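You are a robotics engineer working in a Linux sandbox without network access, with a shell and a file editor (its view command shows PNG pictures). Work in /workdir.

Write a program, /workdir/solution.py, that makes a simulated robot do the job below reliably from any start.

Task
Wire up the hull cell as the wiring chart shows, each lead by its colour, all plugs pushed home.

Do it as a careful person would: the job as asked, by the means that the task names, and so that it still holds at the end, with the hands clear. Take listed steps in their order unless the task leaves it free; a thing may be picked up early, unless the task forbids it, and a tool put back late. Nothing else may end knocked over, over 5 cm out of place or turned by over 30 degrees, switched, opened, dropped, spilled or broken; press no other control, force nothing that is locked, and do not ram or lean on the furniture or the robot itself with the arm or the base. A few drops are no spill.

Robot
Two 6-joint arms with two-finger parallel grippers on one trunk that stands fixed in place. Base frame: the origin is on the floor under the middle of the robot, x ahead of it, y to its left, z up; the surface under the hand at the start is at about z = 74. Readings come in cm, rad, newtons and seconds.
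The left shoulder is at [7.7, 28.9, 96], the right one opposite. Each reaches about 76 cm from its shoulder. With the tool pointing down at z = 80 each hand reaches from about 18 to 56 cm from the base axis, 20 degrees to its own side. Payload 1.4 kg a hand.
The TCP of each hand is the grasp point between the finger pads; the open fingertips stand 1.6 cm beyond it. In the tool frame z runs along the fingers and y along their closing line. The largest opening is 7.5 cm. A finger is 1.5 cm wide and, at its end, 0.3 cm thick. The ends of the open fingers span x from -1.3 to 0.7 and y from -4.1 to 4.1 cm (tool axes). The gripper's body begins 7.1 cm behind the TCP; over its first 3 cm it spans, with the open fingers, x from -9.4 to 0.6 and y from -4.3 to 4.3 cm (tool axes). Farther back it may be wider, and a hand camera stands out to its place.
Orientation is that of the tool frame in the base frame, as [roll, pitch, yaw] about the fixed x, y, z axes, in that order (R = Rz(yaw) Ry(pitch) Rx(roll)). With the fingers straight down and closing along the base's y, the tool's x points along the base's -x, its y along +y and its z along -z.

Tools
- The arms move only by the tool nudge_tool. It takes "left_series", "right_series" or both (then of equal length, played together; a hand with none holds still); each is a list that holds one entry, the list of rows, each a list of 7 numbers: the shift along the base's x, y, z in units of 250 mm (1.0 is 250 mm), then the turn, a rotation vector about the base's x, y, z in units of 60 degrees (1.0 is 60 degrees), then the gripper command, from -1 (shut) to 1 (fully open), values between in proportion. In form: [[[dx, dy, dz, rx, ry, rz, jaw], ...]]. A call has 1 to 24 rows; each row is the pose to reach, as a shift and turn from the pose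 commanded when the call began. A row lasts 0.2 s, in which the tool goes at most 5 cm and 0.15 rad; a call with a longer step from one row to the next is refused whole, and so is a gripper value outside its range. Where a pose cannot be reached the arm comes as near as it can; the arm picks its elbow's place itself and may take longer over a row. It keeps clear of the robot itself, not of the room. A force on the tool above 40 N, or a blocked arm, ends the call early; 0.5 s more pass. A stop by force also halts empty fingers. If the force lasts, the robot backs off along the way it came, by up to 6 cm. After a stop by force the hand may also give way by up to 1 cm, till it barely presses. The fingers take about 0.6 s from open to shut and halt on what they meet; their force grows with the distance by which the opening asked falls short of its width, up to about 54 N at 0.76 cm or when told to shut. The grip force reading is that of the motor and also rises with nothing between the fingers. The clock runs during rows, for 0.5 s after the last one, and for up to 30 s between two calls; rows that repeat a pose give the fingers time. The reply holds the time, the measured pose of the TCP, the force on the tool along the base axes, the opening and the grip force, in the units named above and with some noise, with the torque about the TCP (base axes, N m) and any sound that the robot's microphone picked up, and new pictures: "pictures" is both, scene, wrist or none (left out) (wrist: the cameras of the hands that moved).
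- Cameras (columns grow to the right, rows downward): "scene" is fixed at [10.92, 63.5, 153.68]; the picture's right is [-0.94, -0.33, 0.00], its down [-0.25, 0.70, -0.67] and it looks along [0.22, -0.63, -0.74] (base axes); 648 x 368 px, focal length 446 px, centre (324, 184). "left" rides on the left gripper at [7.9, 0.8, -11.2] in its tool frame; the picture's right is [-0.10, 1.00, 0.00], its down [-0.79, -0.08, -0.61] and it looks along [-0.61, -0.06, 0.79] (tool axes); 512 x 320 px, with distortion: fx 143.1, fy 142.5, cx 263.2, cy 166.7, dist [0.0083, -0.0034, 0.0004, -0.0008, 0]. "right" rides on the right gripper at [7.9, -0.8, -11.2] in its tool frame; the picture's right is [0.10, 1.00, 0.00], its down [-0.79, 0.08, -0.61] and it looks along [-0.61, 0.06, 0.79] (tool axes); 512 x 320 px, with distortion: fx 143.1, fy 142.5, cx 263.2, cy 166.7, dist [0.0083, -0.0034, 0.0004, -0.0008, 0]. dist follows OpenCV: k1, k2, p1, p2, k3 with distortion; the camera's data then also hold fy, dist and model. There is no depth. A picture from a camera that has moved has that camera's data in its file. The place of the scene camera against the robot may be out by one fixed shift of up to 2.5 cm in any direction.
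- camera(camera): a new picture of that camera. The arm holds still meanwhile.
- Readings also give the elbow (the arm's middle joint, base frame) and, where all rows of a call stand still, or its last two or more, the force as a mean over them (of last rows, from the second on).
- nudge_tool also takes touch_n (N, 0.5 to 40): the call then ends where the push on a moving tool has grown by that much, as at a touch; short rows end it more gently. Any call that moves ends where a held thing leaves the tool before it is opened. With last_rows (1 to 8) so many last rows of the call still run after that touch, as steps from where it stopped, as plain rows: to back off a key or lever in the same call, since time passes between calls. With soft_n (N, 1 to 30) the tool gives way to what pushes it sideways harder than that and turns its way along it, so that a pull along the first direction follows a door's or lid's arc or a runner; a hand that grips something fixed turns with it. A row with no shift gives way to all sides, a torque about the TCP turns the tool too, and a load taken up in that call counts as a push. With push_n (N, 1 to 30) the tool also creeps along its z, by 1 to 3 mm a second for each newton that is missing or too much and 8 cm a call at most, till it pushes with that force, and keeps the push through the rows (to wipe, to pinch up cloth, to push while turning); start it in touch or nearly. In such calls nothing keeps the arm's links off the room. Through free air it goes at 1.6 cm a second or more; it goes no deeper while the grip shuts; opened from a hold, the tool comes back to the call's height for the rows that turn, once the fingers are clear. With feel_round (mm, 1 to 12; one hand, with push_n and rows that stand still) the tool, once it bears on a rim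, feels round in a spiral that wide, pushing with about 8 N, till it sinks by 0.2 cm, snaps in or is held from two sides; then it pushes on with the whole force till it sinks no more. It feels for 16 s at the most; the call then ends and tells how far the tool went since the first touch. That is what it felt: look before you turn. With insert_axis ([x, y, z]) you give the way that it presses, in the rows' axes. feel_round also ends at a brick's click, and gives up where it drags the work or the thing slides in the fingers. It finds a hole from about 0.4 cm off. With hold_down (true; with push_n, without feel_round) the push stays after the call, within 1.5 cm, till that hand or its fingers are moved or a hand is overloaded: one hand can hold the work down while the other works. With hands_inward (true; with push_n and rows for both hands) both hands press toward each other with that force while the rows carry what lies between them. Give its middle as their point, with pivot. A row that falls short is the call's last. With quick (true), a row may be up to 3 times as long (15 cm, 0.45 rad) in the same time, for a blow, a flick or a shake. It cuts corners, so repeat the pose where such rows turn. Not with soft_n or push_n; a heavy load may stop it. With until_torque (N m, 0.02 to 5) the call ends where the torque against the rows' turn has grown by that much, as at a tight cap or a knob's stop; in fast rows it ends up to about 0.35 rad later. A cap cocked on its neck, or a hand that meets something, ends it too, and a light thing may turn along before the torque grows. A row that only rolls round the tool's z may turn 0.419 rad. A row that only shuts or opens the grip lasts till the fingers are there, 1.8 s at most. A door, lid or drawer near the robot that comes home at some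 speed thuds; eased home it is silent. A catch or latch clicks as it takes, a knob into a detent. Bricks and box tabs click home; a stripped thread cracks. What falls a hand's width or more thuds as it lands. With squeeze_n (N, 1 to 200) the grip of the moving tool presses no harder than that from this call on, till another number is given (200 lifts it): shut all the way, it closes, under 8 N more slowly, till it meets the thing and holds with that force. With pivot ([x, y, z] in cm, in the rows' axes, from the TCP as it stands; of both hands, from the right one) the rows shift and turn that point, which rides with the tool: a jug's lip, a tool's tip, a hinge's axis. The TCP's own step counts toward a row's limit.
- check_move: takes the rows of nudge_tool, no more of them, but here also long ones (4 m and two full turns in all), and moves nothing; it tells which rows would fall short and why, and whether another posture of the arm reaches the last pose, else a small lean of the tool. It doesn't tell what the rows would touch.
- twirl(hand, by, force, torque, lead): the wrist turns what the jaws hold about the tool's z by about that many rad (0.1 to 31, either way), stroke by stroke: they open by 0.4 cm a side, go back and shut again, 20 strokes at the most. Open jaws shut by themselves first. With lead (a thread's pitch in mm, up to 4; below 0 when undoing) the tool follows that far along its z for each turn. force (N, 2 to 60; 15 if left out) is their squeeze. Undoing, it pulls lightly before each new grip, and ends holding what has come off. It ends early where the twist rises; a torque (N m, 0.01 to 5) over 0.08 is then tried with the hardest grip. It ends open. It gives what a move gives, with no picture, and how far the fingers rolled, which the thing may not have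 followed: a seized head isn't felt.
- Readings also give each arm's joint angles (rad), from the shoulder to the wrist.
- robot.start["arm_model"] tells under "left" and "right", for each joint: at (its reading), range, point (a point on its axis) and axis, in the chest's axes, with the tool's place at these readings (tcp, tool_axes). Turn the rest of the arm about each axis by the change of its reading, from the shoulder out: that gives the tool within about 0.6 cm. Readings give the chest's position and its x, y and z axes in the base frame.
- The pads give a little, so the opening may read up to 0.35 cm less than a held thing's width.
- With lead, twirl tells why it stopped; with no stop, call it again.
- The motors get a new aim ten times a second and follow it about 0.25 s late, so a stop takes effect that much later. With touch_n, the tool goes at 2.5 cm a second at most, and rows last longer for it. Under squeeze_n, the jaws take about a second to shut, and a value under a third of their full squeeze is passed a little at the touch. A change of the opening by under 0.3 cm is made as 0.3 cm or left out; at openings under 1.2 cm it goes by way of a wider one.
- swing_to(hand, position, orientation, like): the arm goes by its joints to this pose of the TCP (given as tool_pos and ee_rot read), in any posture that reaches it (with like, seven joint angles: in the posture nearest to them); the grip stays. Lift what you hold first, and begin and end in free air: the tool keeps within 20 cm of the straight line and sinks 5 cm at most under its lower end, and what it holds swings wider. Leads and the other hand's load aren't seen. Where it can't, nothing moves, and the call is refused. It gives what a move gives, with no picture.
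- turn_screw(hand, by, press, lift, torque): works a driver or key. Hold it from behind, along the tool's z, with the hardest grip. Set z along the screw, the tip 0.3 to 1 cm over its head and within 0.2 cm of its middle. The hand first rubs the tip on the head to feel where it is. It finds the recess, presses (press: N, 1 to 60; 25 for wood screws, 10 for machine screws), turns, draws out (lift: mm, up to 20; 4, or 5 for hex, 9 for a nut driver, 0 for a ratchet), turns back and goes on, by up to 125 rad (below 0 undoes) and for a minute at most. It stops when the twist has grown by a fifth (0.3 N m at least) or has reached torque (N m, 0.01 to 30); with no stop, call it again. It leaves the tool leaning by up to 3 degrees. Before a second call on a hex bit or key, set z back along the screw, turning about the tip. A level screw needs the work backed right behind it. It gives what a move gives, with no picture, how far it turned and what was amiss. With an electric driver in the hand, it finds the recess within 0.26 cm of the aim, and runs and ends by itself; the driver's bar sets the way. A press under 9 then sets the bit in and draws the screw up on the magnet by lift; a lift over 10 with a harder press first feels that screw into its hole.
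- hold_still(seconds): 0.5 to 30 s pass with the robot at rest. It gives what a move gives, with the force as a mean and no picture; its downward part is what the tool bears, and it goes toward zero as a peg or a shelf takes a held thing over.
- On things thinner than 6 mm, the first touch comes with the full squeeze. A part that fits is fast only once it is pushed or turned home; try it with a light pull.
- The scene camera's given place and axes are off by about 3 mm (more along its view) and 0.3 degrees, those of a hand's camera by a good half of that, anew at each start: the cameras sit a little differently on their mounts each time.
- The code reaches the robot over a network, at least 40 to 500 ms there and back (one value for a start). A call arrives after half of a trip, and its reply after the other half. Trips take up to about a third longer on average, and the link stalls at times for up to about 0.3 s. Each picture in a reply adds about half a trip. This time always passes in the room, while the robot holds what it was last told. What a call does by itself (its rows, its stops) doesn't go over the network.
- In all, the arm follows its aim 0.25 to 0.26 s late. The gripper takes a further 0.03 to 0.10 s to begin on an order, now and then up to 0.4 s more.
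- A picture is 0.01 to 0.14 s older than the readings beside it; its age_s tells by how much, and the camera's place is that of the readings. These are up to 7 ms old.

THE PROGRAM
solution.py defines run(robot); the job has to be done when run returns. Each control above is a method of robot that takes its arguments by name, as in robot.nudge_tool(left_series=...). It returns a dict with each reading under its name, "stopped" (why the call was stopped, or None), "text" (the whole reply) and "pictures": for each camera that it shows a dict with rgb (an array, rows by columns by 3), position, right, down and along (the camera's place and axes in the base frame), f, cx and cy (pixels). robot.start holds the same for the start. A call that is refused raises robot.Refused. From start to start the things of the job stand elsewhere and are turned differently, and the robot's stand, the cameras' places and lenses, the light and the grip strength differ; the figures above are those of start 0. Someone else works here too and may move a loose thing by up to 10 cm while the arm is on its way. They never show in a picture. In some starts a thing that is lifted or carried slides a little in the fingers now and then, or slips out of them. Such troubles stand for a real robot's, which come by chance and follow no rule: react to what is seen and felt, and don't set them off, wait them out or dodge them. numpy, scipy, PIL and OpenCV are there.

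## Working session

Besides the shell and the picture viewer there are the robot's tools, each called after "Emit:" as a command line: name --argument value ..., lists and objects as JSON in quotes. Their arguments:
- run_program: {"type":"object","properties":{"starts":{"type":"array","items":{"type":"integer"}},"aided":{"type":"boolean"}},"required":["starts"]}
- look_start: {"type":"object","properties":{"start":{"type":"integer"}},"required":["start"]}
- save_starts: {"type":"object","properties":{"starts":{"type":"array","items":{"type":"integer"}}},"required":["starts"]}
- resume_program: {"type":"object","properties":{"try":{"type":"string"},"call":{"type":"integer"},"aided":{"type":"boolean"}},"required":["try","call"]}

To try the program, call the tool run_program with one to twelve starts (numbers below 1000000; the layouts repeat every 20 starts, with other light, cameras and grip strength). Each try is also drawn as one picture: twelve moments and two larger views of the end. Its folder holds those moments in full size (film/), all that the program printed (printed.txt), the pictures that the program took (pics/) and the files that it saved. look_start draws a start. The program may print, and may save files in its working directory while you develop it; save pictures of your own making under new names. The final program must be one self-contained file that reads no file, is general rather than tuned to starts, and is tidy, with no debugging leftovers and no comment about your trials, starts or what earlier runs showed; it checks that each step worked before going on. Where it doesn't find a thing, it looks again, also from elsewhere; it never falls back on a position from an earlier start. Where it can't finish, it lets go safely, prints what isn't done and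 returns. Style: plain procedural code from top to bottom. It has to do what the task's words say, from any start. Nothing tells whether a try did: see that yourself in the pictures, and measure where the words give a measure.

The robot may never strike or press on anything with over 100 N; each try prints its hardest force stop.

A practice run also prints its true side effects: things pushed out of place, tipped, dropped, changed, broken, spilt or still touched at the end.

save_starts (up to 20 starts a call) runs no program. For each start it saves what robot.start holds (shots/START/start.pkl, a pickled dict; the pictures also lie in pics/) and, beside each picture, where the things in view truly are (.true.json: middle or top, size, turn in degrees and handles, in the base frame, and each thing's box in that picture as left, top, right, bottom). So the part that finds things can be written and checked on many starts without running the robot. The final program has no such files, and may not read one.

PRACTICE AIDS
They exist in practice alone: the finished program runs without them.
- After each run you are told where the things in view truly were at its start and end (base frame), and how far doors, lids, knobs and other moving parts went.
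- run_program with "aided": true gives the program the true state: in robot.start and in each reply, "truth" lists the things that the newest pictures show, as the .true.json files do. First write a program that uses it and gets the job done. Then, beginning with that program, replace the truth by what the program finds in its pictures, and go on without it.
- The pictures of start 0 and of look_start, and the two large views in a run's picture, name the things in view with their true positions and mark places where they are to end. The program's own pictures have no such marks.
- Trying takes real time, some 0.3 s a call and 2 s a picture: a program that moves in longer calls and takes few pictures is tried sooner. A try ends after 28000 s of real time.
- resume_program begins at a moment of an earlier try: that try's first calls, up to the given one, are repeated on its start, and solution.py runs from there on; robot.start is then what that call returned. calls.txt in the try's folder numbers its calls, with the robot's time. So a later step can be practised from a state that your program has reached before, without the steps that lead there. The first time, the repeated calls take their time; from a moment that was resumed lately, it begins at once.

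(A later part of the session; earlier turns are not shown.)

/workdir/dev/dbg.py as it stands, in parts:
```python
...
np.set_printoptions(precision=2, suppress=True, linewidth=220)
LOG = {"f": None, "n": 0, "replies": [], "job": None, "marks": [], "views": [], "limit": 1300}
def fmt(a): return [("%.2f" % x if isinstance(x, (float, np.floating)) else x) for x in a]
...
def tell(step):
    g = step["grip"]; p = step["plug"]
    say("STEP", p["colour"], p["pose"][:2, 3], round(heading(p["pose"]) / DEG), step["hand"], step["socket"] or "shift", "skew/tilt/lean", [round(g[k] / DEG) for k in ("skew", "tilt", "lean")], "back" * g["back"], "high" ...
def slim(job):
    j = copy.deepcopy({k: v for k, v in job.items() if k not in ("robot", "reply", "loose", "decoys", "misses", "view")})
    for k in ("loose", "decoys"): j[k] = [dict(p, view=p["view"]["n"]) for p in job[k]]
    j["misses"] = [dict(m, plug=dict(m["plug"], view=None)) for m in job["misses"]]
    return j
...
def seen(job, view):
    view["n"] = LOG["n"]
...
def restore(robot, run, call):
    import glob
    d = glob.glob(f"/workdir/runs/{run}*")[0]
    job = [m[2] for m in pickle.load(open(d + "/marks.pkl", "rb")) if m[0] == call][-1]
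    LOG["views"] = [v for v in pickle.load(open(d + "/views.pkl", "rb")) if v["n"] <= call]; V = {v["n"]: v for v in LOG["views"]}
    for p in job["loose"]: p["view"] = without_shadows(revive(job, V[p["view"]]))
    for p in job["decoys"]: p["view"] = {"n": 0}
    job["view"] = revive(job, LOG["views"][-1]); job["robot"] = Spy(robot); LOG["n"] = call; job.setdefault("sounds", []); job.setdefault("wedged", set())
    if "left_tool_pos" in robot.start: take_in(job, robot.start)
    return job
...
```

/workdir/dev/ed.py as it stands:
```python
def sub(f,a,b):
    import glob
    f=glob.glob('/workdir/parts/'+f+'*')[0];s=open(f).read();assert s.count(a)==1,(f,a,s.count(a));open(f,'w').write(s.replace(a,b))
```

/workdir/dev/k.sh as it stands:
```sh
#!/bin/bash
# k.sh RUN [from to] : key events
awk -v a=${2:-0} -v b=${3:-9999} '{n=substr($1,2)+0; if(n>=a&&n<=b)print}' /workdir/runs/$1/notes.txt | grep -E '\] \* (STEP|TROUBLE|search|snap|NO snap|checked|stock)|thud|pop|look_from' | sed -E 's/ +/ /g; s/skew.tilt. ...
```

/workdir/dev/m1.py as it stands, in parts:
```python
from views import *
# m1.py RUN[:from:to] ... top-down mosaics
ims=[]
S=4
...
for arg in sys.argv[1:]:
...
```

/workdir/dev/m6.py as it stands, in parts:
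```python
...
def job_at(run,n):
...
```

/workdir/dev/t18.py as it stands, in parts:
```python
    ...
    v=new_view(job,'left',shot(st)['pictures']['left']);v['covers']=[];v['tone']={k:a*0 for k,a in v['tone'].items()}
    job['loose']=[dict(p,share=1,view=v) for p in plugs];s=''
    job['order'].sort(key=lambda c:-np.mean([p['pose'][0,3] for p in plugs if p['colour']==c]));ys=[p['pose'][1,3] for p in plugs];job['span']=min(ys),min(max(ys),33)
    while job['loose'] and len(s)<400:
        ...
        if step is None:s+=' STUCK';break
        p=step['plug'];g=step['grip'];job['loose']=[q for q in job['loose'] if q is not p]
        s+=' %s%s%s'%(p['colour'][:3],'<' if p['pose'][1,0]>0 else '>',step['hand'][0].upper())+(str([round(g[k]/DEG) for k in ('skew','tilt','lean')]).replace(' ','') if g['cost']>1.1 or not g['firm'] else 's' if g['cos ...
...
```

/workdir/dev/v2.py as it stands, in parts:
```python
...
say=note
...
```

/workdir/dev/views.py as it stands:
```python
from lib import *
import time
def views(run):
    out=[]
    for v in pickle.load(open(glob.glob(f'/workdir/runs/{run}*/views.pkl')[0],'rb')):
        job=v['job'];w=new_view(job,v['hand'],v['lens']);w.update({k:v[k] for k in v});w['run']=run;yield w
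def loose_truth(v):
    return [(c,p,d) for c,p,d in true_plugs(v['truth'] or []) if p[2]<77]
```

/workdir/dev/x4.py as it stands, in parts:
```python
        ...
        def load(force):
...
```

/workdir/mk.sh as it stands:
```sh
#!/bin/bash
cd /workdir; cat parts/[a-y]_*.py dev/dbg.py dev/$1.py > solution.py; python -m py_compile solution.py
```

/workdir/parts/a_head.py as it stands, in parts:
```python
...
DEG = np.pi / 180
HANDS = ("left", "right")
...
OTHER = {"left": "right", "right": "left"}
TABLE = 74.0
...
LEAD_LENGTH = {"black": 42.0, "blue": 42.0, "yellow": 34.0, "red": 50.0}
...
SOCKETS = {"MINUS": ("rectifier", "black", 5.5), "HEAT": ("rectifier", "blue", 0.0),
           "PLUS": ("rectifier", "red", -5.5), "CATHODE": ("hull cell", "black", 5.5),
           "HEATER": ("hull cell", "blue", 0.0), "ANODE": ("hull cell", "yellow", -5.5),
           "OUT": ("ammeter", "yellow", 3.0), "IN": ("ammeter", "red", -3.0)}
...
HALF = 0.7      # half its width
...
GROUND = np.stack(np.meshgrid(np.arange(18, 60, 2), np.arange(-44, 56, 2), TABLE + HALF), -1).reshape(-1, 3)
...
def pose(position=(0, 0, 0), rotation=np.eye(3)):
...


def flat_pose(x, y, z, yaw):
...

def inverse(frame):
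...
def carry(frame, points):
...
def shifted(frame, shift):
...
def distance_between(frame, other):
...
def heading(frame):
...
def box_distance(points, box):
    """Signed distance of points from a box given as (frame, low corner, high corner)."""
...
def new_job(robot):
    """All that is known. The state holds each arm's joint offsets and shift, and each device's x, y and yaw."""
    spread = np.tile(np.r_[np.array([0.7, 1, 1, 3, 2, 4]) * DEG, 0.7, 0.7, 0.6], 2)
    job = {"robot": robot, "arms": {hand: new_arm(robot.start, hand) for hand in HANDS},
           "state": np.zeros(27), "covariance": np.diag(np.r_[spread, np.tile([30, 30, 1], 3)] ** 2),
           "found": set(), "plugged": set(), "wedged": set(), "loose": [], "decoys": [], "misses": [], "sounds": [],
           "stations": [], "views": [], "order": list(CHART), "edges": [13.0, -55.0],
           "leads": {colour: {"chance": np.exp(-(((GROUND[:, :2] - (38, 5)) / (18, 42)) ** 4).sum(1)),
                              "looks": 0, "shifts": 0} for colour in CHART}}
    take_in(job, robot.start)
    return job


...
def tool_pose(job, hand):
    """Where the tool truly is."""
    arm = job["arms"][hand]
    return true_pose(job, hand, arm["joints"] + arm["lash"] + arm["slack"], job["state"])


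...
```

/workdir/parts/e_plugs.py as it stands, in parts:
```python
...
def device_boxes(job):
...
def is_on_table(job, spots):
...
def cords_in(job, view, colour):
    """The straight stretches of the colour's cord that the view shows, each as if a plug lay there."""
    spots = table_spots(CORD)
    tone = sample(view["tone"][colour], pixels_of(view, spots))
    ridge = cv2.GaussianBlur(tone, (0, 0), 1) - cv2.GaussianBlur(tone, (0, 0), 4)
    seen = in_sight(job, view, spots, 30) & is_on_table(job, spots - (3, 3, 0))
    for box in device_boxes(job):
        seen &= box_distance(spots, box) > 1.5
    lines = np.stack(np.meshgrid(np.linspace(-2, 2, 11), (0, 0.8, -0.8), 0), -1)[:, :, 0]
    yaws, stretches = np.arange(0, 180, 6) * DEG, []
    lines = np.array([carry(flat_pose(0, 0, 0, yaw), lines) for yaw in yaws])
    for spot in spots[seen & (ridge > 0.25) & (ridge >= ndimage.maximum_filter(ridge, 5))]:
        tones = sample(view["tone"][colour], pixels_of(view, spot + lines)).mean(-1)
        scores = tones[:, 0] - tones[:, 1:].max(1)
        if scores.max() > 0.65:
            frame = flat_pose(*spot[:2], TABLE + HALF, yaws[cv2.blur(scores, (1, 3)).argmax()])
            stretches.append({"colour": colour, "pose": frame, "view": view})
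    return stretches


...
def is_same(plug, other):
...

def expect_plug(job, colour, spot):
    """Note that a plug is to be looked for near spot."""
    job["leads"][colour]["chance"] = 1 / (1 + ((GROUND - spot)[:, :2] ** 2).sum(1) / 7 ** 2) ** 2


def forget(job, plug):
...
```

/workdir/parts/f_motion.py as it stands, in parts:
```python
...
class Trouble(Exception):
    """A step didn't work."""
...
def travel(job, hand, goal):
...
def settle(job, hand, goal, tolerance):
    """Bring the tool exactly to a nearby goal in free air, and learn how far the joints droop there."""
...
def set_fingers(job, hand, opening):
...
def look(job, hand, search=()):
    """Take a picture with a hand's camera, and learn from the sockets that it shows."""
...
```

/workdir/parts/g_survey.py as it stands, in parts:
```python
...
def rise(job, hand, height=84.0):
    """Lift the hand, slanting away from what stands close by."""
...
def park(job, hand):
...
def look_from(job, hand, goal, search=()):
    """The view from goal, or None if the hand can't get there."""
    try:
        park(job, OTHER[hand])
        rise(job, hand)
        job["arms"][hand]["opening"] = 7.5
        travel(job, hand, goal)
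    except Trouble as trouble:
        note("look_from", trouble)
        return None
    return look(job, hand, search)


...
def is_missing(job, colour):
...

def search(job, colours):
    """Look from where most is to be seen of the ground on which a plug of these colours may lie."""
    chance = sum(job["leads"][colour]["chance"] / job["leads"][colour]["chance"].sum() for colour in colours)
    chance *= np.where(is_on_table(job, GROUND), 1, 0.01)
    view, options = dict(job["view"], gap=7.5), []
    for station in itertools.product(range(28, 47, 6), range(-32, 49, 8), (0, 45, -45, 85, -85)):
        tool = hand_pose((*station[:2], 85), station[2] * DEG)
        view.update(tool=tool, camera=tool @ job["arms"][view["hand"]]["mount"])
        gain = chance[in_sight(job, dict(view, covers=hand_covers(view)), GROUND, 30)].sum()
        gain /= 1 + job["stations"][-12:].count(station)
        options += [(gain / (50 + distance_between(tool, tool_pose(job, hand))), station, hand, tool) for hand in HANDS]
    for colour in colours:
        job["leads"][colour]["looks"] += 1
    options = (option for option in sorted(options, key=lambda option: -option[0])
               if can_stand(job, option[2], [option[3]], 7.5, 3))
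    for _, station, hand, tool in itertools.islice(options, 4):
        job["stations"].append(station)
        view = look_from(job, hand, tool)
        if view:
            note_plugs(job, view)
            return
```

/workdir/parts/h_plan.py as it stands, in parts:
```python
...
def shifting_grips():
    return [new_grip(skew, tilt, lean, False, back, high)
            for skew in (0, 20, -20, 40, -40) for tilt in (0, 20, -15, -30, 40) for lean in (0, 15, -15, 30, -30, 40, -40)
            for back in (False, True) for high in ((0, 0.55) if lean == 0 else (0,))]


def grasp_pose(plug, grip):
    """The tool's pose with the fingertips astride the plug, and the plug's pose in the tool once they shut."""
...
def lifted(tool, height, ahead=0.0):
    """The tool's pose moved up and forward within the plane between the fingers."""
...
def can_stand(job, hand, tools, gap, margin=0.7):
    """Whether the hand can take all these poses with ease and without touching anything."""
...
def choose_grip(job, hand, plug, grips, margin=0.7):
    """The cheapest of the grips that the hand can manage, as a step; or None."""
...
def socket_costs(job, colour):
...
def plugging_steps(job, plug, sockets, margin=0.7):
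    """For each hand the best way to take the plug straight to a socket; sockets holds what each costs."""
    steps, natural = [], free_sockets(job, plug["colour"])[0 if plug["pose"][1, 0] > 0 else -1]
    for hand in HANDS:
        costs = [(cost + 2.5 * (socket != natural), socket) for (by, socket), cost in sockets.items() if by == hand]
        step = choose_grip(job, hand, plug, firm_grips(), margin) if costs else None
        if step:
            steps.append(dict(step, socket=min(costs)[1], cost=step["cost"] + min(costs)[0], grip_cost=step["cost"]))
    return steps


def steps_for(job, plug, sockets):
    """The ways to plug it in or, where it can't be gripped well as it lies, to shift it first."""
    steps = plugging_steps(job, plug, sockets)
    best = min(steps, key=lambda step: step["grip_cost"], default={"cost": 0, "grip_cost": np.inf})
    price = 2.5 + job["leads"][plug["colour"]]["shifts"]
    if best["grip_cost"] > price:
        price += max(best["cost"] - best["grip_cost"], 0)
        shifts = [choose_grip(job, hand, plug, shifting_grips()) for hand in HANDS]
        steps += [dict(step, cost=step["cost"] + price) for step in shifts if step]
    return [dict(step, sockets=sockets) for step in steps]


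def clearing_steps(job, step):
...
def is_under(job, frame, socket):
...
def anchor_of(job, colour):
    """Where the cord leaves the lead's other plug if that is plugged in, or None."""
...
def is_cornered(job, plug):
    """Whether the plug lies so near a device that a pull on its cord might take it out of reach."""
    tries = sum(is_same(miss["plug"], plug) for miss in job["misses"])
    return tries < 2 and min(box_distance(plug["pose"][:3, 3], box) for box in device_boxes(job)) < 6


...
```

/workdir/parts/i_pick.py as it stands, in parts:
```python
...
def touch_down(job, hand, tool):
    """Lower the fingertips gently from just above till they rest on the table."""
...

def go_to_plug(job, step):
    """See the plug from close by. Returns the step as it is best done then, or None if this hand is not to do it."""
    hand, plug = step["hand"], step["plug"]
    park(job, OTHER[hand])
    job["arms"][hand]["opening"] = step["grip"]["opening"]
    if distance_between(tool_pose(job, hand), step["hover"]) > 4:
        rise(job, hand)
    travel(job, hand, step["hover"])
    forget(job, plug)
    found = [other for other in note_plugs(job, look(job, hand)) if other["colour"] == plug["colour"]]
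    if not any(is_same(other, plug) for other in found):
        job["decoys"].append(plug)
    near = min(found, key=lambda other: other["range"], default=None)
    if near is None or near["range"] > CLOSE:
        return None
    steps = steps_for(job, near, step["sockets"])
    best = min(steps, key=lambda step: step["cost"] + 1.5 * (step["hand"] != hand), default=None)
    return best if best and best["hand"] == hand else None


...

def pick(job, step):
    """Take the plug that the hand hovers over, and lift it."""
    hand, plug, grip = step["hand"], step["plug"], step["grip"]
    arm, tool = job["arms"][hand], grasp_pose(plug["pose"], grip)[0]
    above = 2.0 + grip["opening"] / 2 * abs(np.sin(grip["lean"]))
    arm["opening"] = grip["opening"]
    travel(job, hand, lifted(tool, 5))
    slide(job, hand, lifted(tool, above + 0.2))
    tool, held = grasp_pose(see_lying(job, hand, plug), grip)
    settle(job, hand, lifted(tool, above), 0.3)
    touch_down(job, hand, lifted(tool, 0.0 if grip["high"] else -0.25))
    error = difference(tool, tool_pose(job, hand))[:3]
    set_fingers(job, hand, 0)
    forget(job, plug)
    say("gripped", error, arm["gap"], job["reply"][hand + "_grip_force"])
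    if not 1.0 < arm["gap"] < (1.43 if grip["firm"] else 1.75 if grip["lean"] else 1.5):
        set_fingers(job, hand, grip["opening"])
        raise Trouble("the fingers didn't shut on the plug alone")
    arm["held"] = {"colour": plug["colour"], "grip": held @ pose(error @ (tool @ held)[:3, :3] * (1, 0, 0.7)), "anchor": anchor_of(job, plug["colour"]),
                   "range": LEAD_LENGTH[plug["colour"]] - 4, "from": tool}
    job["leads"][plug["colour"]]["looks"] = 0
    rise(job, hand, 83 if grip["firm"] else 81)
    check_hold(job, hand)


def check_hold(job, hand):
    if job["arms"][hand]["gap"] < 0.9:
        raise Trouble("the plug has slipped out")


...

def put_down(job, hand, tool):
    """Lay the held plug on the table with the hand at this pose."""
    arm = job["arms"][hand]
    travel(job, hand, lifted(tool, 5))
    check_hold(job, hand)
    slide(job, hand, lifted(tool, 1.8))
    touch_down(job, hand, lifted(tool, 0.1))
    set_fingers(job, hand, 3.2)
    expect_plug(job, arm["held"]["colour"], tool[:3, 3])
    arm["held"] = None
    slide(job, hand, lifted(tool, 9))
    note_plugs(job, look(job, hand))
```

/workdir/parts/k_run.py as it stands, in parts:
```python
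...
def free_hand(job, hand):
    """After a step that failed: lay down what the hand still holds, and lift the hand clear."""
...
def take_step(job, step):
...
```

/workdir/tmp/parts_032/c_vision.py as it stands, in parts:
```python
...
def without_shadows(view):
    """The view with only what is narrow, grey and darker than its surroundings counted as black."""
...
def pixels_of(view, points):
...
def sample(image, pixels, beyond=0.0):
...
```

View /workdir/tmp/a.png

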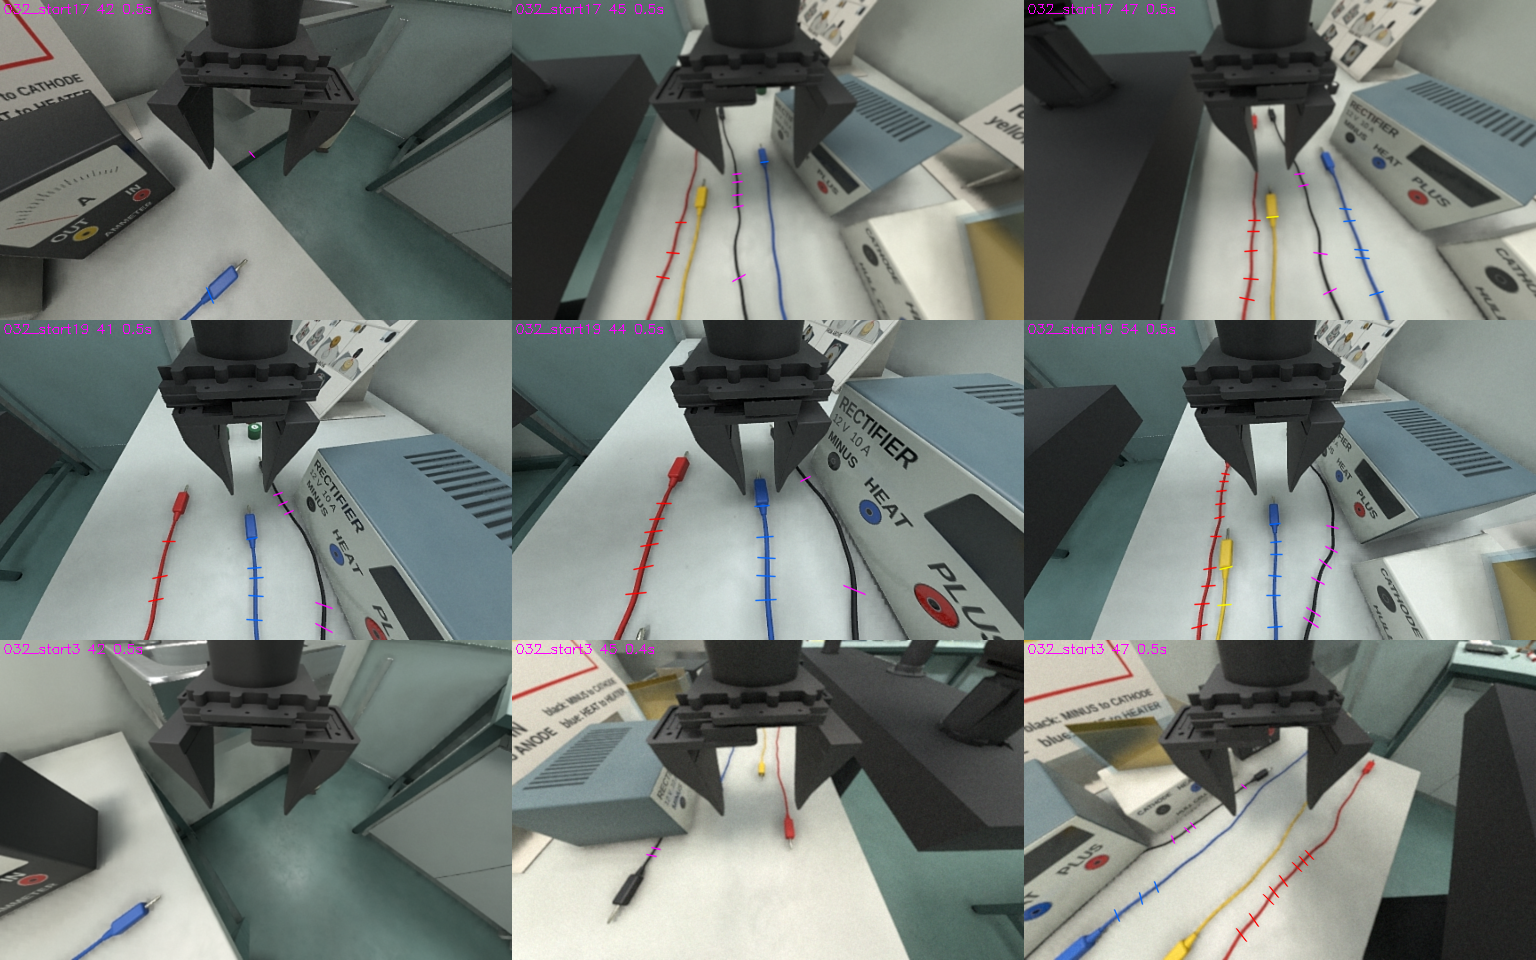

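```bash
cd /workdir/dev; cat > /tmp/e.py <<'E'
from ed import sub
sub('e','''    for spot in spots[seen & (ridge > 0.25) & (ridge >= ndimage.maximum_filter(ridge, 5))]:
        tones = sample(view["tone"][colour], pixels_of(view, spot + lines)).mean(-1)
        scores = tones[:, 0] - tones[:, 1:].max(1)
        if scores.max() > 0.65:
''','''    seen &= (ridge > 0.12) & (ridge >= np.minimum(*(ndimage.maximum_filter1d(ridge, 5, axis) for axis in (0, 1))))
    for spot in spots[seen][np.argsort(-ridge[seen])]:
        if any(np.linalg.norm(spot - stretch["pose"][:3, 3]) < 1.5 for stretch in stretches):
            continue
        tones = sample(view["tone"][colour], pixels_of(view, spot + lines))
        scores = np.percentile(tones[:, 0], 25, axis=-1) - tones[:, 1:].mean(-1).max(1)
        if scores.max() > (0.6 if colour == "black" else 0.3):
''')
sub('h','''for lean in (0, 15, -15, 30, -30, 40, -40)''','''for lean in (0, 15, -15, 30, -30)''')
sub('h','''    price = 2.5 + job["leads"][plug["colour"]]["shifts"]
''','''    lead = job["leads"][plug["colour"]]
    price = 2.5 + lead["shifts"]
''')
sub('h','''        steps += [dict(step, cost=step["cost"] + price) for step in shifts if step]
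''','''        steps += [dict(step, cost=step["cost"] + price) for step in shifts if step]
        if lead["tugs"] < 6:
            steps.append({"cost": price + 2.9 + 1.5 * lead["tugs"], "hand": None, "plug": plug, "socket": None})
''')
sub('h','''    """The ways to plug it in or, where it can't be gripped well as it lies, to shift it first."""''','''    """The ways to plug it in or, where it can't be gripped well as it lies, to shift it first.

    A step without a hand stands for drawing it out by its cord.
    """''')
sub('a','''"looks": 0, "shifts": 0}''','''"looks": 0, "shifts": 0, "tugs": 0}''')
sub('i','''    return best if best and best["hand"] == hand else None
''','''    if best is None or best["hand"] != hand:
        raise Trouble("this hand can't take the plug well")
    return best
''')
sub('i','''or None if this hand is not to do it."""''','''or None if the plug isn't there."""''')
sub('i','''    arm["held"] = {"colour": plug["colour"], "grip": held @ pose(error @ (tool @ held)[:3, :3] * (1, 0, 0.7)), "anchor": anchor_of(job, plug["colour"]),
                   "range": LEAD_LENGTH[plug["colour"]] - 4, "from": tool}
    job["leads"][plug["colour"]]["looks"] = 0
''','''    take_hold(job, hand, plug["colour"], held @ pose(error @ (tool @ held)[:3, :3] * (1, 0, 0.7)), 0)
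''')
sub('i','''def pick(job, step):''','''def take_hold(job, hand, colour, grip, tail):
    """Note that the hand holds a lead: by its plug, or by the cord with that much of it beyond the fingers."""
    job["arms"][hand]["held"] = {"colour": colour, "grip": grip, "anchor": anchor_of(job, colour), "tail": tail,
                                 "range": LEAD_LENGTH[colour] - 4 - tail, "from": tool_pose(job, hand)}
    job["leads"][colour]["looks"], job["views"] = 0, []


def pick(job, step):''')
sub('i','''    if job["arms"][hand]["gap"] < 0.9:
''','''    arm = job["arms"][hand]
    if arm["gap"] < 0.9 and not arm["held"]["tail"]:
''')
sub('i','''def put_down(job, hand, tool):
    """Lay the held plug on the table with the hand at this pose."""''','''def put_down(job, hand, tool):
    """Lay what is held on the table with the hand at this pose."""''')
open('/workdir/parts/i_tug.py','w').write('''# ---------------------------------------------------------------- drawing a plug out by its cord

def toward(stretch, spot):
    """The stretch of cord, turned to point along the cord toward spot."""
    backward = carry(inverse(stretch["pose"]), spot)[0] < 0
    return dict(stretch, pose=stretch["pose"] @ flat_pose(0, 0, 0, np.pi * backward))


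def cord_end(job, colour, stretches):
    """Where a plug that is not to be seen probably lies: beyond where its cord was last seen."""
    others = [plug["pose"][:3, 3] for plug in job["loose"] if plug["colour"] == colour]
    start = next(spot for spot in (anchor_of(job, colour), *others, np.array([35, 0, TABLE])) if spot is not None)
    last = max(stretches, key=lambda stretch: np.linalg.norm(stretch["pose"][:3, 3] - start))
    return carry(toward(last, start)["pose"], (-8, 0, 0))


def cord_step(job, stretches, end):
    """The best way to take hold of the cord not far from its end; or None."""
    grips, steps = [grip for grip in shifting_grips() if not grip["skew"] and not grip["high"]], []
    spots = [plug["pose"][:3, 3] for plug in job["loose"]] + [end]
    for stretch in sorted(stretches, key=lambda stretch: np.linalg.norm(stretch["pose"][:3, 3] - end)):
        tail, *gaps = (np.linalg.norm(stretch["pose"][:3, 3] - spot) for spot in [end] + spots)
        fresh = all(distance_between(stretch["pose"], step["plug"]["pose"]) > 1.4 for step in steps)
        if tail < 26 and min(gaps) > 5.5 and fresh:
            choices = [choose_grip(job, hand, toward(stretch, end), grips, 1.5) for hand in HANDS]
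            steps += [dict(step, cost=step["cost"] + tail / 3) for step in choices if step]
    return min(steps, key=lambda step: step["cost"], default=None)


def trailing(start, goal, end):
    """The pose in which the plug at end comes to lie when its cord is drawn from start to goal."""
    tail = np.linalg.norm(end - start)
    for spot in np.linspace(start, goal, 12):
        end = spot + (end - spot) * min(tail / np.linalg.norm(end - spot), 1)
    return flat_pose(*end[:2], TABLE + HALF, np.arctan2(*(end - goal)[1::-1]))


def cord_place(job, step, end):
    """The tool's pose to which the cord is to be drawn, and where that leaves its plug."""
    start, colour, places = step["plug"]["pose"], step["plug"]["colour"], []
    plug, anchor = dict(step["plug"], pose=trailing(start[:3, 3], start[:3, 3], end)), anchor_of(job, colour)
    near, right = job["edges"]
    for x, y in itertools.product(np.arange(max(near + 5, 24), 49, 3), np.arange(right + 6, min(job["span"][1], 33), 3)):
        frame = shifted(start, (x - start[0, 3], y - start[1, 3], 0))
        span = LEAD_LENGTH[colour] - 6 - np.linalg.norm(end - start[:3, 3])
        if anchor is None or np.linalg.norm(frame[:3, 3] - anchor) < max(span, np.linalg.norm(start[:3, 3] - anchor)):
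            lying = trailing(start[:3, 3], frame[:3, 3], end)
            if distance_between(lying, plug["pose"]) > 4 and distance_between(frame, start) < 30:
                cost = abs(lying[0, 3] - 32) + max(right + 10 - lying[1, 3], lying[1, 3] - 33, 0) + distance_between(frame, start) / 5
                places.append((cost + 3 * sum(is_under(job, place, socket) for place in (frame, lying) for socket in SOCKETS), frame, lying))
    for _, frame, lying in sorted(places, key=lambda place: place[0]):
        tool = grasp_pose(frame, step["grip"])[0]
        if can_stand(job, step["hand"], [tool, lifted(tool, 7)], step["grip"]["opening"], 1.5):
            return tool, lying
    raise Trouble("there is no room to draw the cord")


def tug(job, colour, plug):
    """Draw a plug into the open that can't be gripped where it lies or, given as None, can't be seen."""
    job["leads"][colour]["tugs"] += 1
    if plug:
        expect_plug(job, colour, carry(plug["pose"], (-12, 0, 0)))
        search(job, [colour])
    stretches = [stretch for view in job["views"][-8:] for stretch in cords_in(job, view, colour)]
    end = plug["pose"][:3, 3] if plug else cord_end(job, colour, stretches) if stretches else None
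    step = cord_step(job, stretches, end) if stretches else None
    say("TUG", colour, end, len(stretches), step and (step["hand"], step["plug"]["pose"][:2, 3], step["cost"]))
    if step is None:
        return
    hand, grip = step["hand"], step["grip"]
    try:
        hover(job, step)
        stretches = cords_in(job, without_shadows(look(job, hand)), colour)
        near = min(stretches, key=lambda stretch: distance_between(stretch["pose"], step["plug"]["pose"]), default=None)
        if near is None or distance_between(near["pose"], step["plug"]["pose"]) > 3:
            raise Trouble("the cord isn't where it was")
        step["plug"]["pose"][:3, 3] += near["pose"][:3, 1] * ((near["pose"] - step["plug"]["pose"])[:3, 3] @ near["pose"][:3, 1])
        (tool, held), (goal, lying) = grasp_pose(step["plug"]["pose"], grip), cord_place(job, step, end)
        travel(job, hand, lifted(tool, 5))
        settle(job, hand, lifted(tool, 2.8), 0.3)
        touch_down(job, hand, lifted(tool, -0.25))
        set_fingers(job, hand, 0)
        say("cord gripped", job["arms"][hand]["gap"], goal[:2, 3], lying[:2, 3])
        take_hold(job, hand, colour, held, np.linalg.norm(end - step["plug"]["pose"][:3, 3]))
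        for other in [other for other in job["loose"] if other["colour"] == colour]:
            forget(job, other)
        rise(job, hand, 80)
        put_down(job, hand, goal)
        expect_plug(job, colour, lying[:3, 3])
    except Trouble as trouble:
        say("TROUBLE", trouble)
        job["misses"].append(step)
        free_hand(job, hand)


''')
sub('i_pick','''def go_to_plug(job, step):''','''def hover(job, step):
    hand = step["hand"]
    park(job, OTHER[hand])
    job["arms"][hand]["opening"] = step["grip"]["opening"]
    if distance_between(tool_pose(job, hand), step["hover"]) > 4:
        rise(job, hand)
    travel(job, hand, step["hover"])


def go_to_plug(job, step):''')
sub('i_pick','''    park(job, OTHER[hand])
    job["arms"][hand]["opening"] = step["grip"]["opening"]
    if distance_between(tool_pose(job, hand), step["hover"]) > 4:
        rise(job, hand)
    travel(job, hand, step["hover"])
    forget(job, plug)
''','''    hover(job, step)
    forget(job, plug)
''')
sub('k','''        if step:
            tell(step)
            take_step(job, step)
        elif missing:
''','''        lost = [colour for colour in missing if job["leads"][colour]["looks"] > 5 + 2 * job["leads"][colour]["tugs"]]
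        if lost:
            tug(job, lost[0], None)
        elif step and step["hand"] is None:
            tug(job, step["plug"]["colour"], step["plug"])
        elif step:
            tell(step)
            take_step(job, step)
        elif missing:
''')
E
PYTHONPATH=. python /tmp/e.py; python v2.py; cd ..; ./mk.sh full
```

```text
(no output)
```

View /workdir/tmp/a.png

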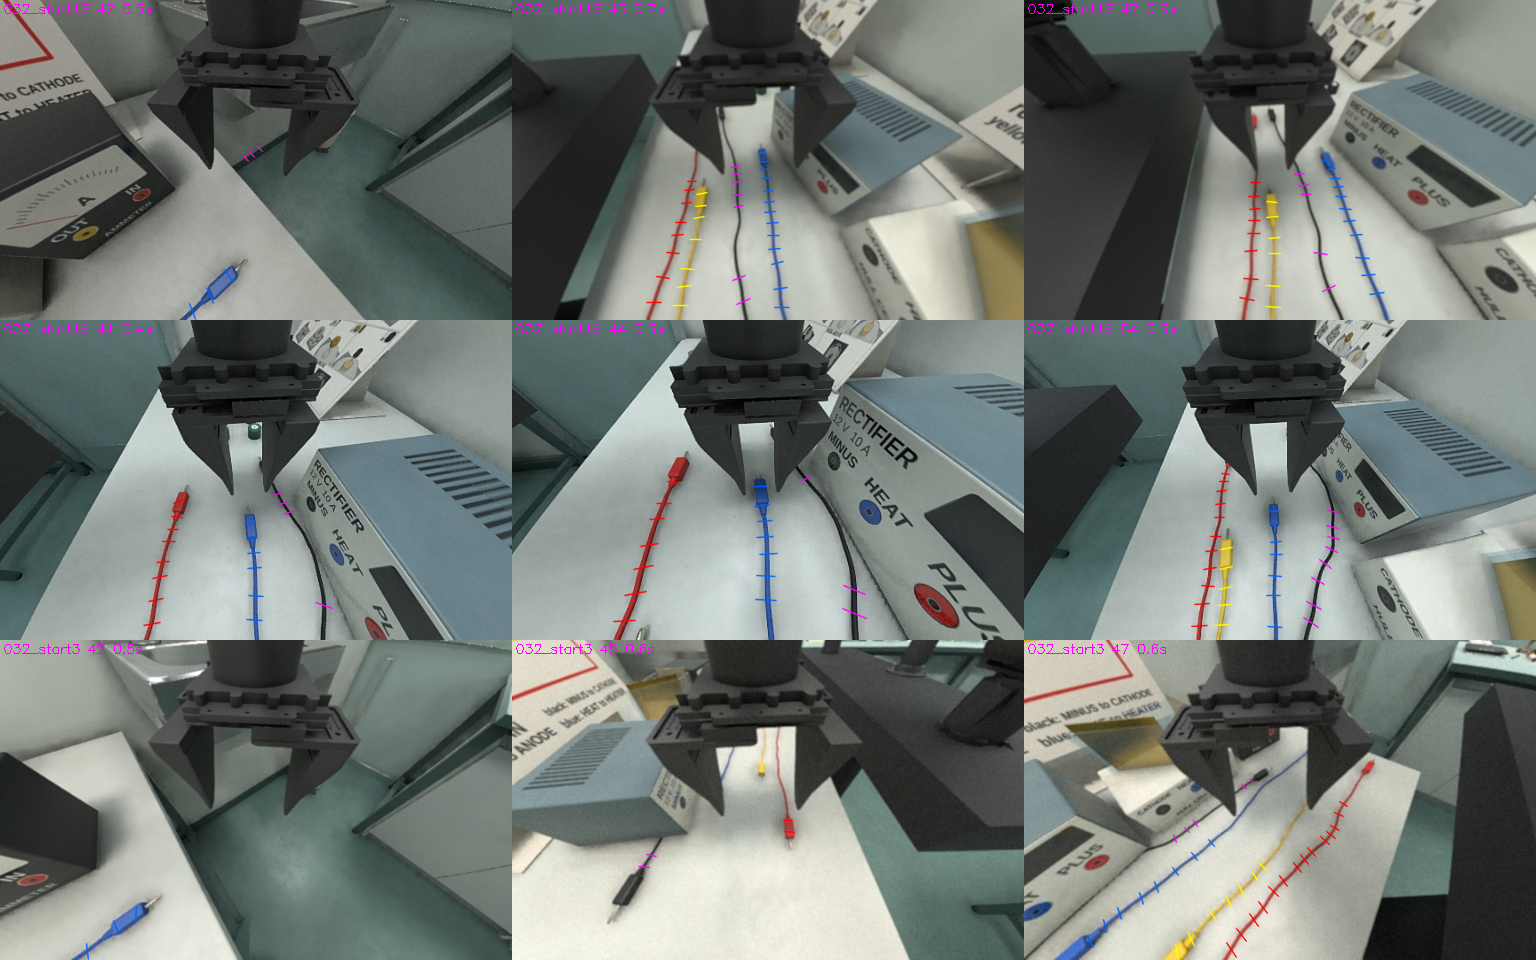

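```bash
cd /workdir; python - <<'E'
s=open('dev/dbg.py').read()
s=s.replace('"misses", "view")})','"misses", "view", "views")})').replace('"limit": 1300','"limit": 1500')
s=s.replace('job.setdefault("wedged", set())','job.setdefault("wedged", set()); job["views"] = []; job.setdefault("edges", [13, -55]); [l.setdefault("tugs", 0) for l in job["leads"].values()]; [a["held"].setdefault("tail", 0) for a in job["arms"].values() if a["held"]]')
open('dev/dbg.py','w').write(s)
E
sed -i 's/STEP|TROUBLE/STEP|TUG|cord gripped|edges|moved|TROUBLE/' dev/k.sh
./mk.sh full; cd dev; cat > v3.py <<'E'
from views import *
from m6 import job_at
say=print
import types
M=pickle.load(open('/workdir/runs/032_start17/marks.pkl','rb'));print([(m[0],m[1]) for m in M if 335<m[0]<372])
job=job_at('032_start17',[m[0] for m in M if 335<m[0]<347][-1]);job['edges']=[13,-33.5];job['misses']=[]
for l in job['leads'].values():l['tugs']=0
V=[without_shadows(v) for v in views('032_start17') if 340<v['n']<350]
t=time.time()
S=[s for v in V for s in cords_in(job,v,'red')];print(len(V),len(S),[p['colour'] for p in job['loose']])
end=np.array([17,-20,74.7]);print(cord_end(job,'red',S))
st=cord_step(job,S,end);print(st['hand'],st['plug']['pose'][:3,3],heading(st['plug']['pose'])/DEG,st['grip'],st['cost'],time.time()-t)
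g,l=cord_place(job,st,end);print(g[:3,3],l[:3,3],heading(l)/DEG,time.time()-t)
for p in job['loose']:p['view']=V[-1]
print([(s['hand'],s['cost']) for p in job['loose'] if p['colour']=='red' for s in steps_for(job,p,socket_costs(job,'red'))])
E
python v3.py; sed -i "s/job\['span'\]=min(ys),min(max(ys),33)/job['span']=min(ys),max(ys)/; s/        p=step\['plug'\];g=step\['grip'\];/        if step['hand'] is None:s+=' TUG'+step['plug']['colour'];break\n&/" t18.py; timeout 500 python t18.py 0 2 8 17 | cut -c1-250
```

```text
[(343, 'step'), (346, 'step'), (356, 'step'), (358, 'step'), (360, 'step'), (362, 'step'), (364, 'step'), (366, 'step'), (368, 'step'), (370, 'step')]
2 5 ['red', 'black']
[ 20.75 -27.56  74.7 ]
0  blu<L[0,0,0]34,26->30,32,94 bla>L:CAT bla<L[0,0,0]46,37->39,32,82 bla<L:MIN blu<Ls:HEA blu>L:HEA yel<R:ANO yel>L:OUT red<R[25,46,15]:PLU red>L[-12,46,-15]:IN 5s
2  blu<R:HEA blu>R:HEA yel<L[0,0,0]27,19->24,25,84 bla<Ls:MIN bla>L:CAT yel<R:ANO yel>L:OUT red<R:PLU TUGred 2s
8  yel<L[0,0,0]32,33->36,33,107 yel<L[0,0,0]36,33->24,33,77 blu>L[0,46,15]:HEA blu<L:HEA bla<L:MIN bla>L:CAT yel>L[0,46,-15]:OUT yel<L:ANO red<L:PLU red>L:IN 4s
17  yel<L[0,0,0]26,18->24,27,86 blu<Ls:HEA blu>L:HEA bla<L:MIN bla>L:CAT yel<R:ANO yel>L:OUT red<L:PLU TUGred 2sTraceback (most recent call last):
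  File "/workdir/dev/v3.py", line 12, in <module>
    st=cord_step(job,S,end);print(st['hand'],st['plug']['pose'][:3,3],heading(st['plug']['pose'])/DEG,st['grip'],st['cost'],time.time()-t)
                                  ~~^^^^^^^^
TypeError: 'NoneType' object is not subscriptable
```

```bash
cd /workdir/dev; python m1.py 032_start17:335:350 032_start17:356:372; cat >> v3.py <<'E'
E
python - <<'E'
from views import *
from m6 import job_at
job=job_at('032_start17',346);job['edges']=[13,-33.5];job['misses']=[]
for v in views('032_start17'):
    if 340<v['n']<372 and 'covers' in v:
        print(v['n'],v['tool'][:3,3],[s['pose'][:2,3].round().astype(int).tolist() for s in cords_in(job,without_shadows(v),'red')])
E
```

```text
346 [ 27.8  -23.77  84.88] [[16, -18], [18, -20], [16, -17]]
348 [ 22.3  -18.72  82.66] [[16, -18], [15, -17]]
351 [ 19.58 -18.89  78.37] [[15, -18], [14, -17]]
358 [ 28.14 -15.97  84.93] []
360 [ 28.13 -15.97  85.01] []
362 [ 28.23 -24.07  85.07] []
364 [ 33.77 -31.85  84.81] []
366 [28.06 -0.19 84.81] [[25, 9], [16, 4], [23, 8], [21, 7], [19, 6], [34, 13], [29, 10], [32, 12], [26, 10], [31, 11], [17, 5]]
368 [ 34.1  -31.92  85.05] []
370 [ 34.06 -16.01  84.85] []
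```

View /workdir/tmp/a.png

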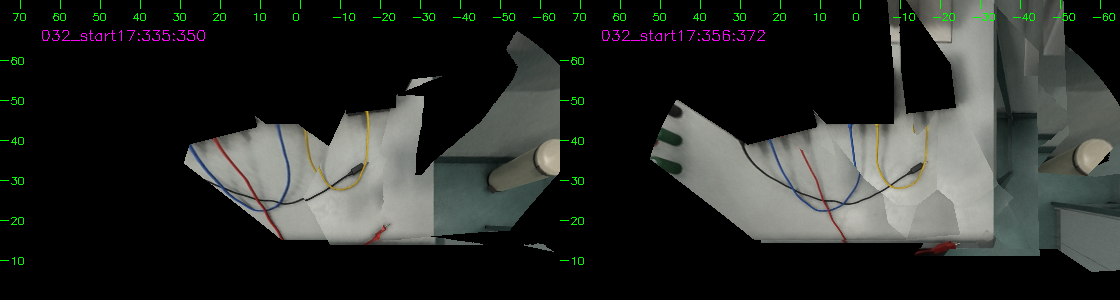

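```bash
cd /workdir/dev; cat > /tmp/e.py <<'E'
from ed import sub
sub('e','''def expect_plug(job, colour, spot):
    """Note that a plug is to be looked for near spot."""
    job["leads"][colour]["chance"] = 1 / (1 + ((GROUND - spot)[:, :2] ** 2).sum(1) / 7 ** 2) ** 2''','''def ground_near(spot):
    return 1 / (1 + ((GROUND - spot)[:, :2] ** 2).sum(1) / 7 ** 2) ** 2


def expect_plug(job, colour, spot):
    """Note that a plug is to be looked for near spot."""
    job["leads"][colour]["chance"] = ground_near(spot)''')
sub('g','''def search(job, colours):
    """Look from where most is to be seen of the ground on which a plug of these colours may lie."""
    chance = sum(job["leads"][colour]["chance"] / job["leads"][colour]["chance"].sum() for colour in colours)
    chance *= np.where(is_on_table(job, GROUND), 1, 0.01)
    view, options = dict(job["view"], gap=7.5), []
''','''def look_over(job, chance):
    """Look from where most is to be seen of the ground, each spot of which counts by its chance."""
    view, options = dict(job["view"], gap=7.5), []
    chance = chance * np.where(is_on_table(job, GROUND), 1, 0.01)
''')
sub('g','''    for colour in colours:
        job["leads"][colour]["looks"] += 1
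''','')
open('/workdir/parts/g_survey.py','a').write('''def search(job, colours):
    """Take one more look for plugs of these colours."""
    leads = [job["leads"][colour] for colour in colours]
    look_over(job, sum(lead["chance"] / lead["chance"].sum() for lead in leads))
    for lead in leads:
        lead["looks"] += 1


''')
s=open('/workdir/parts/i_tug.py').read()
a=s.index('def cord_end');b=s.index('def cord_step')
s=s[:a]+'''def other_end(job, colour, plug):
    """Where the lead's other end is, or else the middle of the table."""
    others = [other["pose"][:3, 3] for other in job["loose"] if other["colour"] == colour and other is not plug]
    return next(spot for spot in (anchor_of(job, colour), *others, np.array([35, 0, TABLE])) if spot is not None)


def cord_end(stretches, start):
    """Where a plug that is not to be seen probably lies: beyond where its cord from start was last seen."""
    last = max(stretches, key=lambda stretch: np.linalg.norm(stretch["pose"][:3, 3] - start))
    return carry(toward(last, start)["pose"], (-10, 0, 0))


'''+s[b:]
a=s.index('def tug(');
s=s[:a]+'''def draw_cord(job, step, end):
    """Grip the cord, draw it to a clear place and lay it down."""
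    hand, grip, colour, frame = step["hand"], step["grip"], step["plug"]["colour"], step["plug"]["pose"]
    hover(job, step)
    frames = [stretch["pose"] for stretch in cords_in(job, without_shadows(look(job, hand)), colour)]
    near = min(frames, key=lambda other: distance_between(other, frame), default=None)
    if near is None or distance_between(near, frame) > 3:
        raise Trouble("the cord isn't where it was")
    frame[:3, 3] -= near[:3, 1] * carry(inverse(near), frame[:3, 3])[1]
    (tool, held), (goal, lying) = grasp_pose(frame, grip), cord_place(job, step, end)
    travel(job, hand, lifted(tool, 5))
    settle(job, hand, lifted(tool, 2.8), 0.3)
    touch_down(job, hand, lifted(tool, -0.25))
    set_fingers(job, hand, 0)
    say("cord gripped", job["arms"][hand]["gap"], goal[:2, 3], lying[:2, 3])
    take_hold(job, hand, colour, held, 1.3 * np.linalg.norm(end - frame[:3, 3]))
    job["loose"] = [plug for plug in job["loose"] if plug["colour"] != colour or np.linalg.norm(plug["pose"][:3, 3] - end) > 8]
    rise(job, hand, 80)
    put_down(job, hand, goal)
    expect_plug(job, colour, lying[:3, 3])


def tug(job, colour, plug):
    """Draw a plug into the open that can't be gripped where it lies or, given as None, can't be seen."""
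    job["leads"][colour]["tugs"] += 1
    start = other_end(job, colour, plug)
    end = plug["pose"][:3, 3] if plug else GROUND[job["leads"][colour]["chance"].argmax()]
    for share in (0.25, 0.6):
        look_over(job, ground_near(end + share * (start - end)))
        if not plug and not is_missing(job, colour):
            return
        stretches = [stretch for view in job["views"][-8:] for stretch in cords_in(job, view, colour)]
        end = cord_end(stretches, start) if stretches and not plug else end
        step = cord_step(job, stretches, end)
        say("TUG", colour, end, len(stretches), step and (step["hand"], step["plug"]["pose"][:2, 3], step["cost"]))
        if step:
            try:
                draw_cord(job, step, end)
            except Trouble as trouble:
                say("TROUBLE", trouble)
                job["misses"].append(step)
                free_hand(job, step["hand"])
            return


'''
s=s.replace('tail < 26','tail < 32').replace('span = LEAD_LENGTH[colour] - 6 - np.linalg','span = LEAD_LENGTH[colour] - 6 - 1.3 * np.linalg')
open('/workdir/parts/i_tug.py','w').write(s)
sub('h','''    """Whether the plug lies so near a device that a pull on its cord might take it out of reach."""
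    tries = sum(is_same(miss["plug"], plug) for miss in job["misses"])
    return tries < 2 and min(box_distance(plug["pose"][:3, 3], box) for box in device_boxes(job)) < 6
''','''    """Whether the plug lies so near a device, the deck or the edge that moving its cord might take it out of reach."""
    spot, tries = plug["pose"][:3, 3], sum(is_same(miss["plug"], plug) for miss in job["misses"])
    room = min(spot[0] - max(job["edges"][0] - 1, 15), *(box_distance(spot, box) for box in device_boxes(job)))
    return tries + job["leads"][plug["colour"]]["tugs"] < 3 and room < 6
''')
E
PYTHONPATH=. python /tmp/e.py; cd ..; ./mk.sh full; cd dev; cat > v3.py <<'E'
from views import *
from m6 import job_at
say=print
M=pickle.load(open('/workdir/runs/032_start17/marks.pkl','rb'))
job=job_at('032_start17',[m[0] for m in M][0]);job['edges']=[13,-33.5];job['misses']=[];job['span']=(-25,38)
for l in job['leads'].values():l['tugs']=0
V=[without_shadows(v) for v in views('032_start17') if 28<v['n']<48 and 'covers' in v]
t=time.time()
S=[s for v in V for s in cords_in(job,v,'red')];print(len(V),len(S),[p['pose'][:2,3] for p in job['loose'] if p['colour']=='red'])
end=np.array([17,-20,74.7]);print(cord_end(S,np.array([24,36,74.])))
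st=cord_step(job,S,end);print(st['hand'],st['plug']['pose'][:3,3],heading(st['plug']['pose'])/DEG,st['grip'],st['cost'],time.time()-t)
g,l=cord_place(job,st,end);print(g[:3,3],l[:3,3],heading(l)/DEG,time.time()-t)
E
python v3.py; sed -i "s/^    job\['loose'\]=\[dict(p,share=1,view=v) for p in plugs\];s=''/&;sp=[t for t in json.load(open(glob.glob(f'\/workdir\/shots\/{st}\/pics\/*scene.true.json')[0])) if 0]/" t18.py 2>/dev/null; git -C /workdir status 2>/dev/null | head -1; sed -i "s/;sp=\[t for t in json.*$//" t18.py; timeout 500 python t18.py | cut -c1-200
```

```text
8 49 [array([23.99, 35.61]), array([ 17.28, -19.29])]
[ 16.2  -29.95  74.7 ]
right [18.75 -8.   74.7 ] -102.00000000000001 {'skew': 0.0, 'tilt': -0.2617993877991494, 'lean': 0.5235987755982988, 'firm': False, 'back': True, 'high': 0, 'opening': 3.0, 'bite': 0.0, 'cost': 3.375} 7.417310945211635 1.6518428325653076
0  blu<L[0,0,0]34,26->30,32,94 bla>L:CAT bla<L[0,0,0]46,37->39,32,82 bla<L:MIN blu<Ls:HEA blu>L:HEA yel<R:ANO yel>L:OUT red<R[25,46,15]:PLU red>L[-12,46,-15]:IN 5s
1  blu>Rs:HEA blu<Ls:HEA yel<L[0,0,0]33,16->27,15,101 bla>L:CAT bla<L[0,0,0]35,22->33,27,77 bla<L:MIN red<L:PLU red>R[0,0,0]32,-22->33,-15,-71 red>Rs:IN yel<R:ANO yel>Rs:OUT 4s
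2  blu<R:HEA blu>R:HEA yel<L[0,0,0]27,19->24,25,84 bla<Ls:MIN bla>L:CAT yel<R:ANO yel>L:OUT TUGred 1s
3  bla>L[12,46,15]:CAT bla<L[0,0,0]50,46->33,28,82 blu<L[-20,-30,0]42,31->36,25,58 bla<L:MIN yel<L[0,0,0]33,25->24,31,88 blu<L:HEA blu>L:HEA yel<R:ANO yel>L:OUT red<L:PLU red>L:IN 4s
4  yel<L[0,0,0]40,13->27,18,84 blu>Rs:HEA blu<Ls:HEA bla<L:MIN bla>L:CAT yel<R:ANO yel>Rs:OUT red<Ls:PLU red>R[25,46,-15]:IN 1s
5  blu<Ls:HEA blu>L:HEA bla>R[0,0,0]36,-13->39,-22,-54 yel<L:ANO yel>Rs:OUT bla<Ls:MIN bla>L:CAT red<L:PLU red>R[0,0,0]27,-16->30,-19,-60 red>R:IN 2s
6  blu<R:HEA blu>R:HEA yel<L[0,0,0]32,12->24,11,88 bla<R:MIN bla>L:CAT yel<R:ANO yel>Rs:OUT red<R:PLU red>R:IN 1s
7  yel<L[0,0,0]38,14->27,16,79 bla<L[0,20,-15]51,20->42,28,77 blu>Ls:HEA blu<L[-12,46,-15]:HEA bla<L:MIN bla>Rs:CAT yel<R:ANO yel>Rs:OUT red<L:PLU red>R[0,0,0]29,-20->30,-26,-96 red>Rs:IN 3s
8  yel<L[0,0,0]32,33->36,33,107 yel<L[0,0,0]36,33->24,33,77 blu>L[0,46,15]:HEA blu<L:HEA bla<L:MIN bla>L:CAT yel>L[0,46,-15]:OUT yel<L:ANO red<L:PLU red>L:IN 4s
9  yel<L[0,0,0]34,3->27,3,94 blu<Ls:HEA blu>R:HEA bla>R:CAT bla<Ls:MIN yel<R:ANO yel>R:OUT red<R:PLU red>R[25,46,-15]:IN 1s
10  bla>R[-20,-30,15]54,-13->48,-16,-77 blu<L[0,0,0]46,22->42,14,90 yel<L[0,0,0]32,19->27,23,107 bla<Ls:MIN bla>L:CAT blu<Ls:HEA blu>Rs:HEA yel<R:ANO yel>Rs:OUT red<L:PLU red>R[25,46,-15]:IN 3s
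11  blu<L[-25,46,-15]:HEA blu>L:HEA bla<Ls:MIN bla>L:CAT yel<R:ANO yel>L:OUT red<Ls:PLU red>R[25,46,-15]:IN 1s
12  blu>L[12,46,15]:HEA blu<L:HEA yel<L[0,0,0]29,15->24,16,94 bla<L[0,46,-15]:MIN bla>L:CAT yel<R:ANO yel>Rs:OUT red<R:PLU red>R[0,-30,0]22,-26->30,-26,-62 red>R:IN 3s
13  yel<L[0,0,0]34,13->24,28,88 blu<Ls:HEA blu>R[0,-30,15]42,-22->30,-11,-92 blu>L:HEA bla<L:MIN bla>L:CAT yel<R:ANO yel>L:OUT red<Ls:PLU red>L:IN 2s
14  yel<L[0,0,0]31,27->24,32,92 blu<L:HEA blu>L:HEA bla<L:MIN bla>L:CAT yel<R:ANO yel>L:OUT red<L:PLU red>L:IN 1s
15  yel<L[0,0,0]31,3->24,15,86 blu<R[-12,46,-15]:HEA blu>R:HEA bla<Ls:MIN bla>L:CAT yel<R:ANO yel>R:OUT red<R:PLU red>Rs:IN 1s
16  blu>L:HEA blu<L[-25,46,-15]:HEA bla<Ls:MIN bla>L:CAT yel<R:ANO yel>L:OUT red<L:PLU red>L:IN 1s
17  yel<L[0,0,0]26,18->24,27,86 blu<Ls:HEA blu>L:HEA bla<L:MIN bla>L:CAT yel<R:ANO yel>L:OUT TUGred 2s
18  blu<L[0,0,0]46,18->42,28,98 yel<L[0,0,0]38,8->27,13,75 bla<Ls:MIN bla>L:CAT blu<Ls:HEA blu>Rs:HEA red<Ls:PLU red>R:IN yel<R:ANO yel>R[25,46,-15]:OUT 3s
19  yel<L[0,0,0]32,19->24,31,88 blu<L:HEA blu>Ls:HEA bla>L:CAT bla<L[-25,46,-15]:MIN yel<R:ANO yel>L:OUT red<L:PLU red>R[0,0,0]26,-19->30,-20,-67 red>Rs:IN 2sTraceback (most recent call last):
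  File "/workdir/dev/v3.py", line 12, in <module>
    g,l=cord_place(job,st,end);print(g[:3,3],l[:3,3],heading(l)/DEG,time.time()-t)
        ~~~~~~~~~~^^^^^^^^^^^^
  File "parts", line 1559, in cord_place
lib.Trouble: there is no room to draw the cord
```

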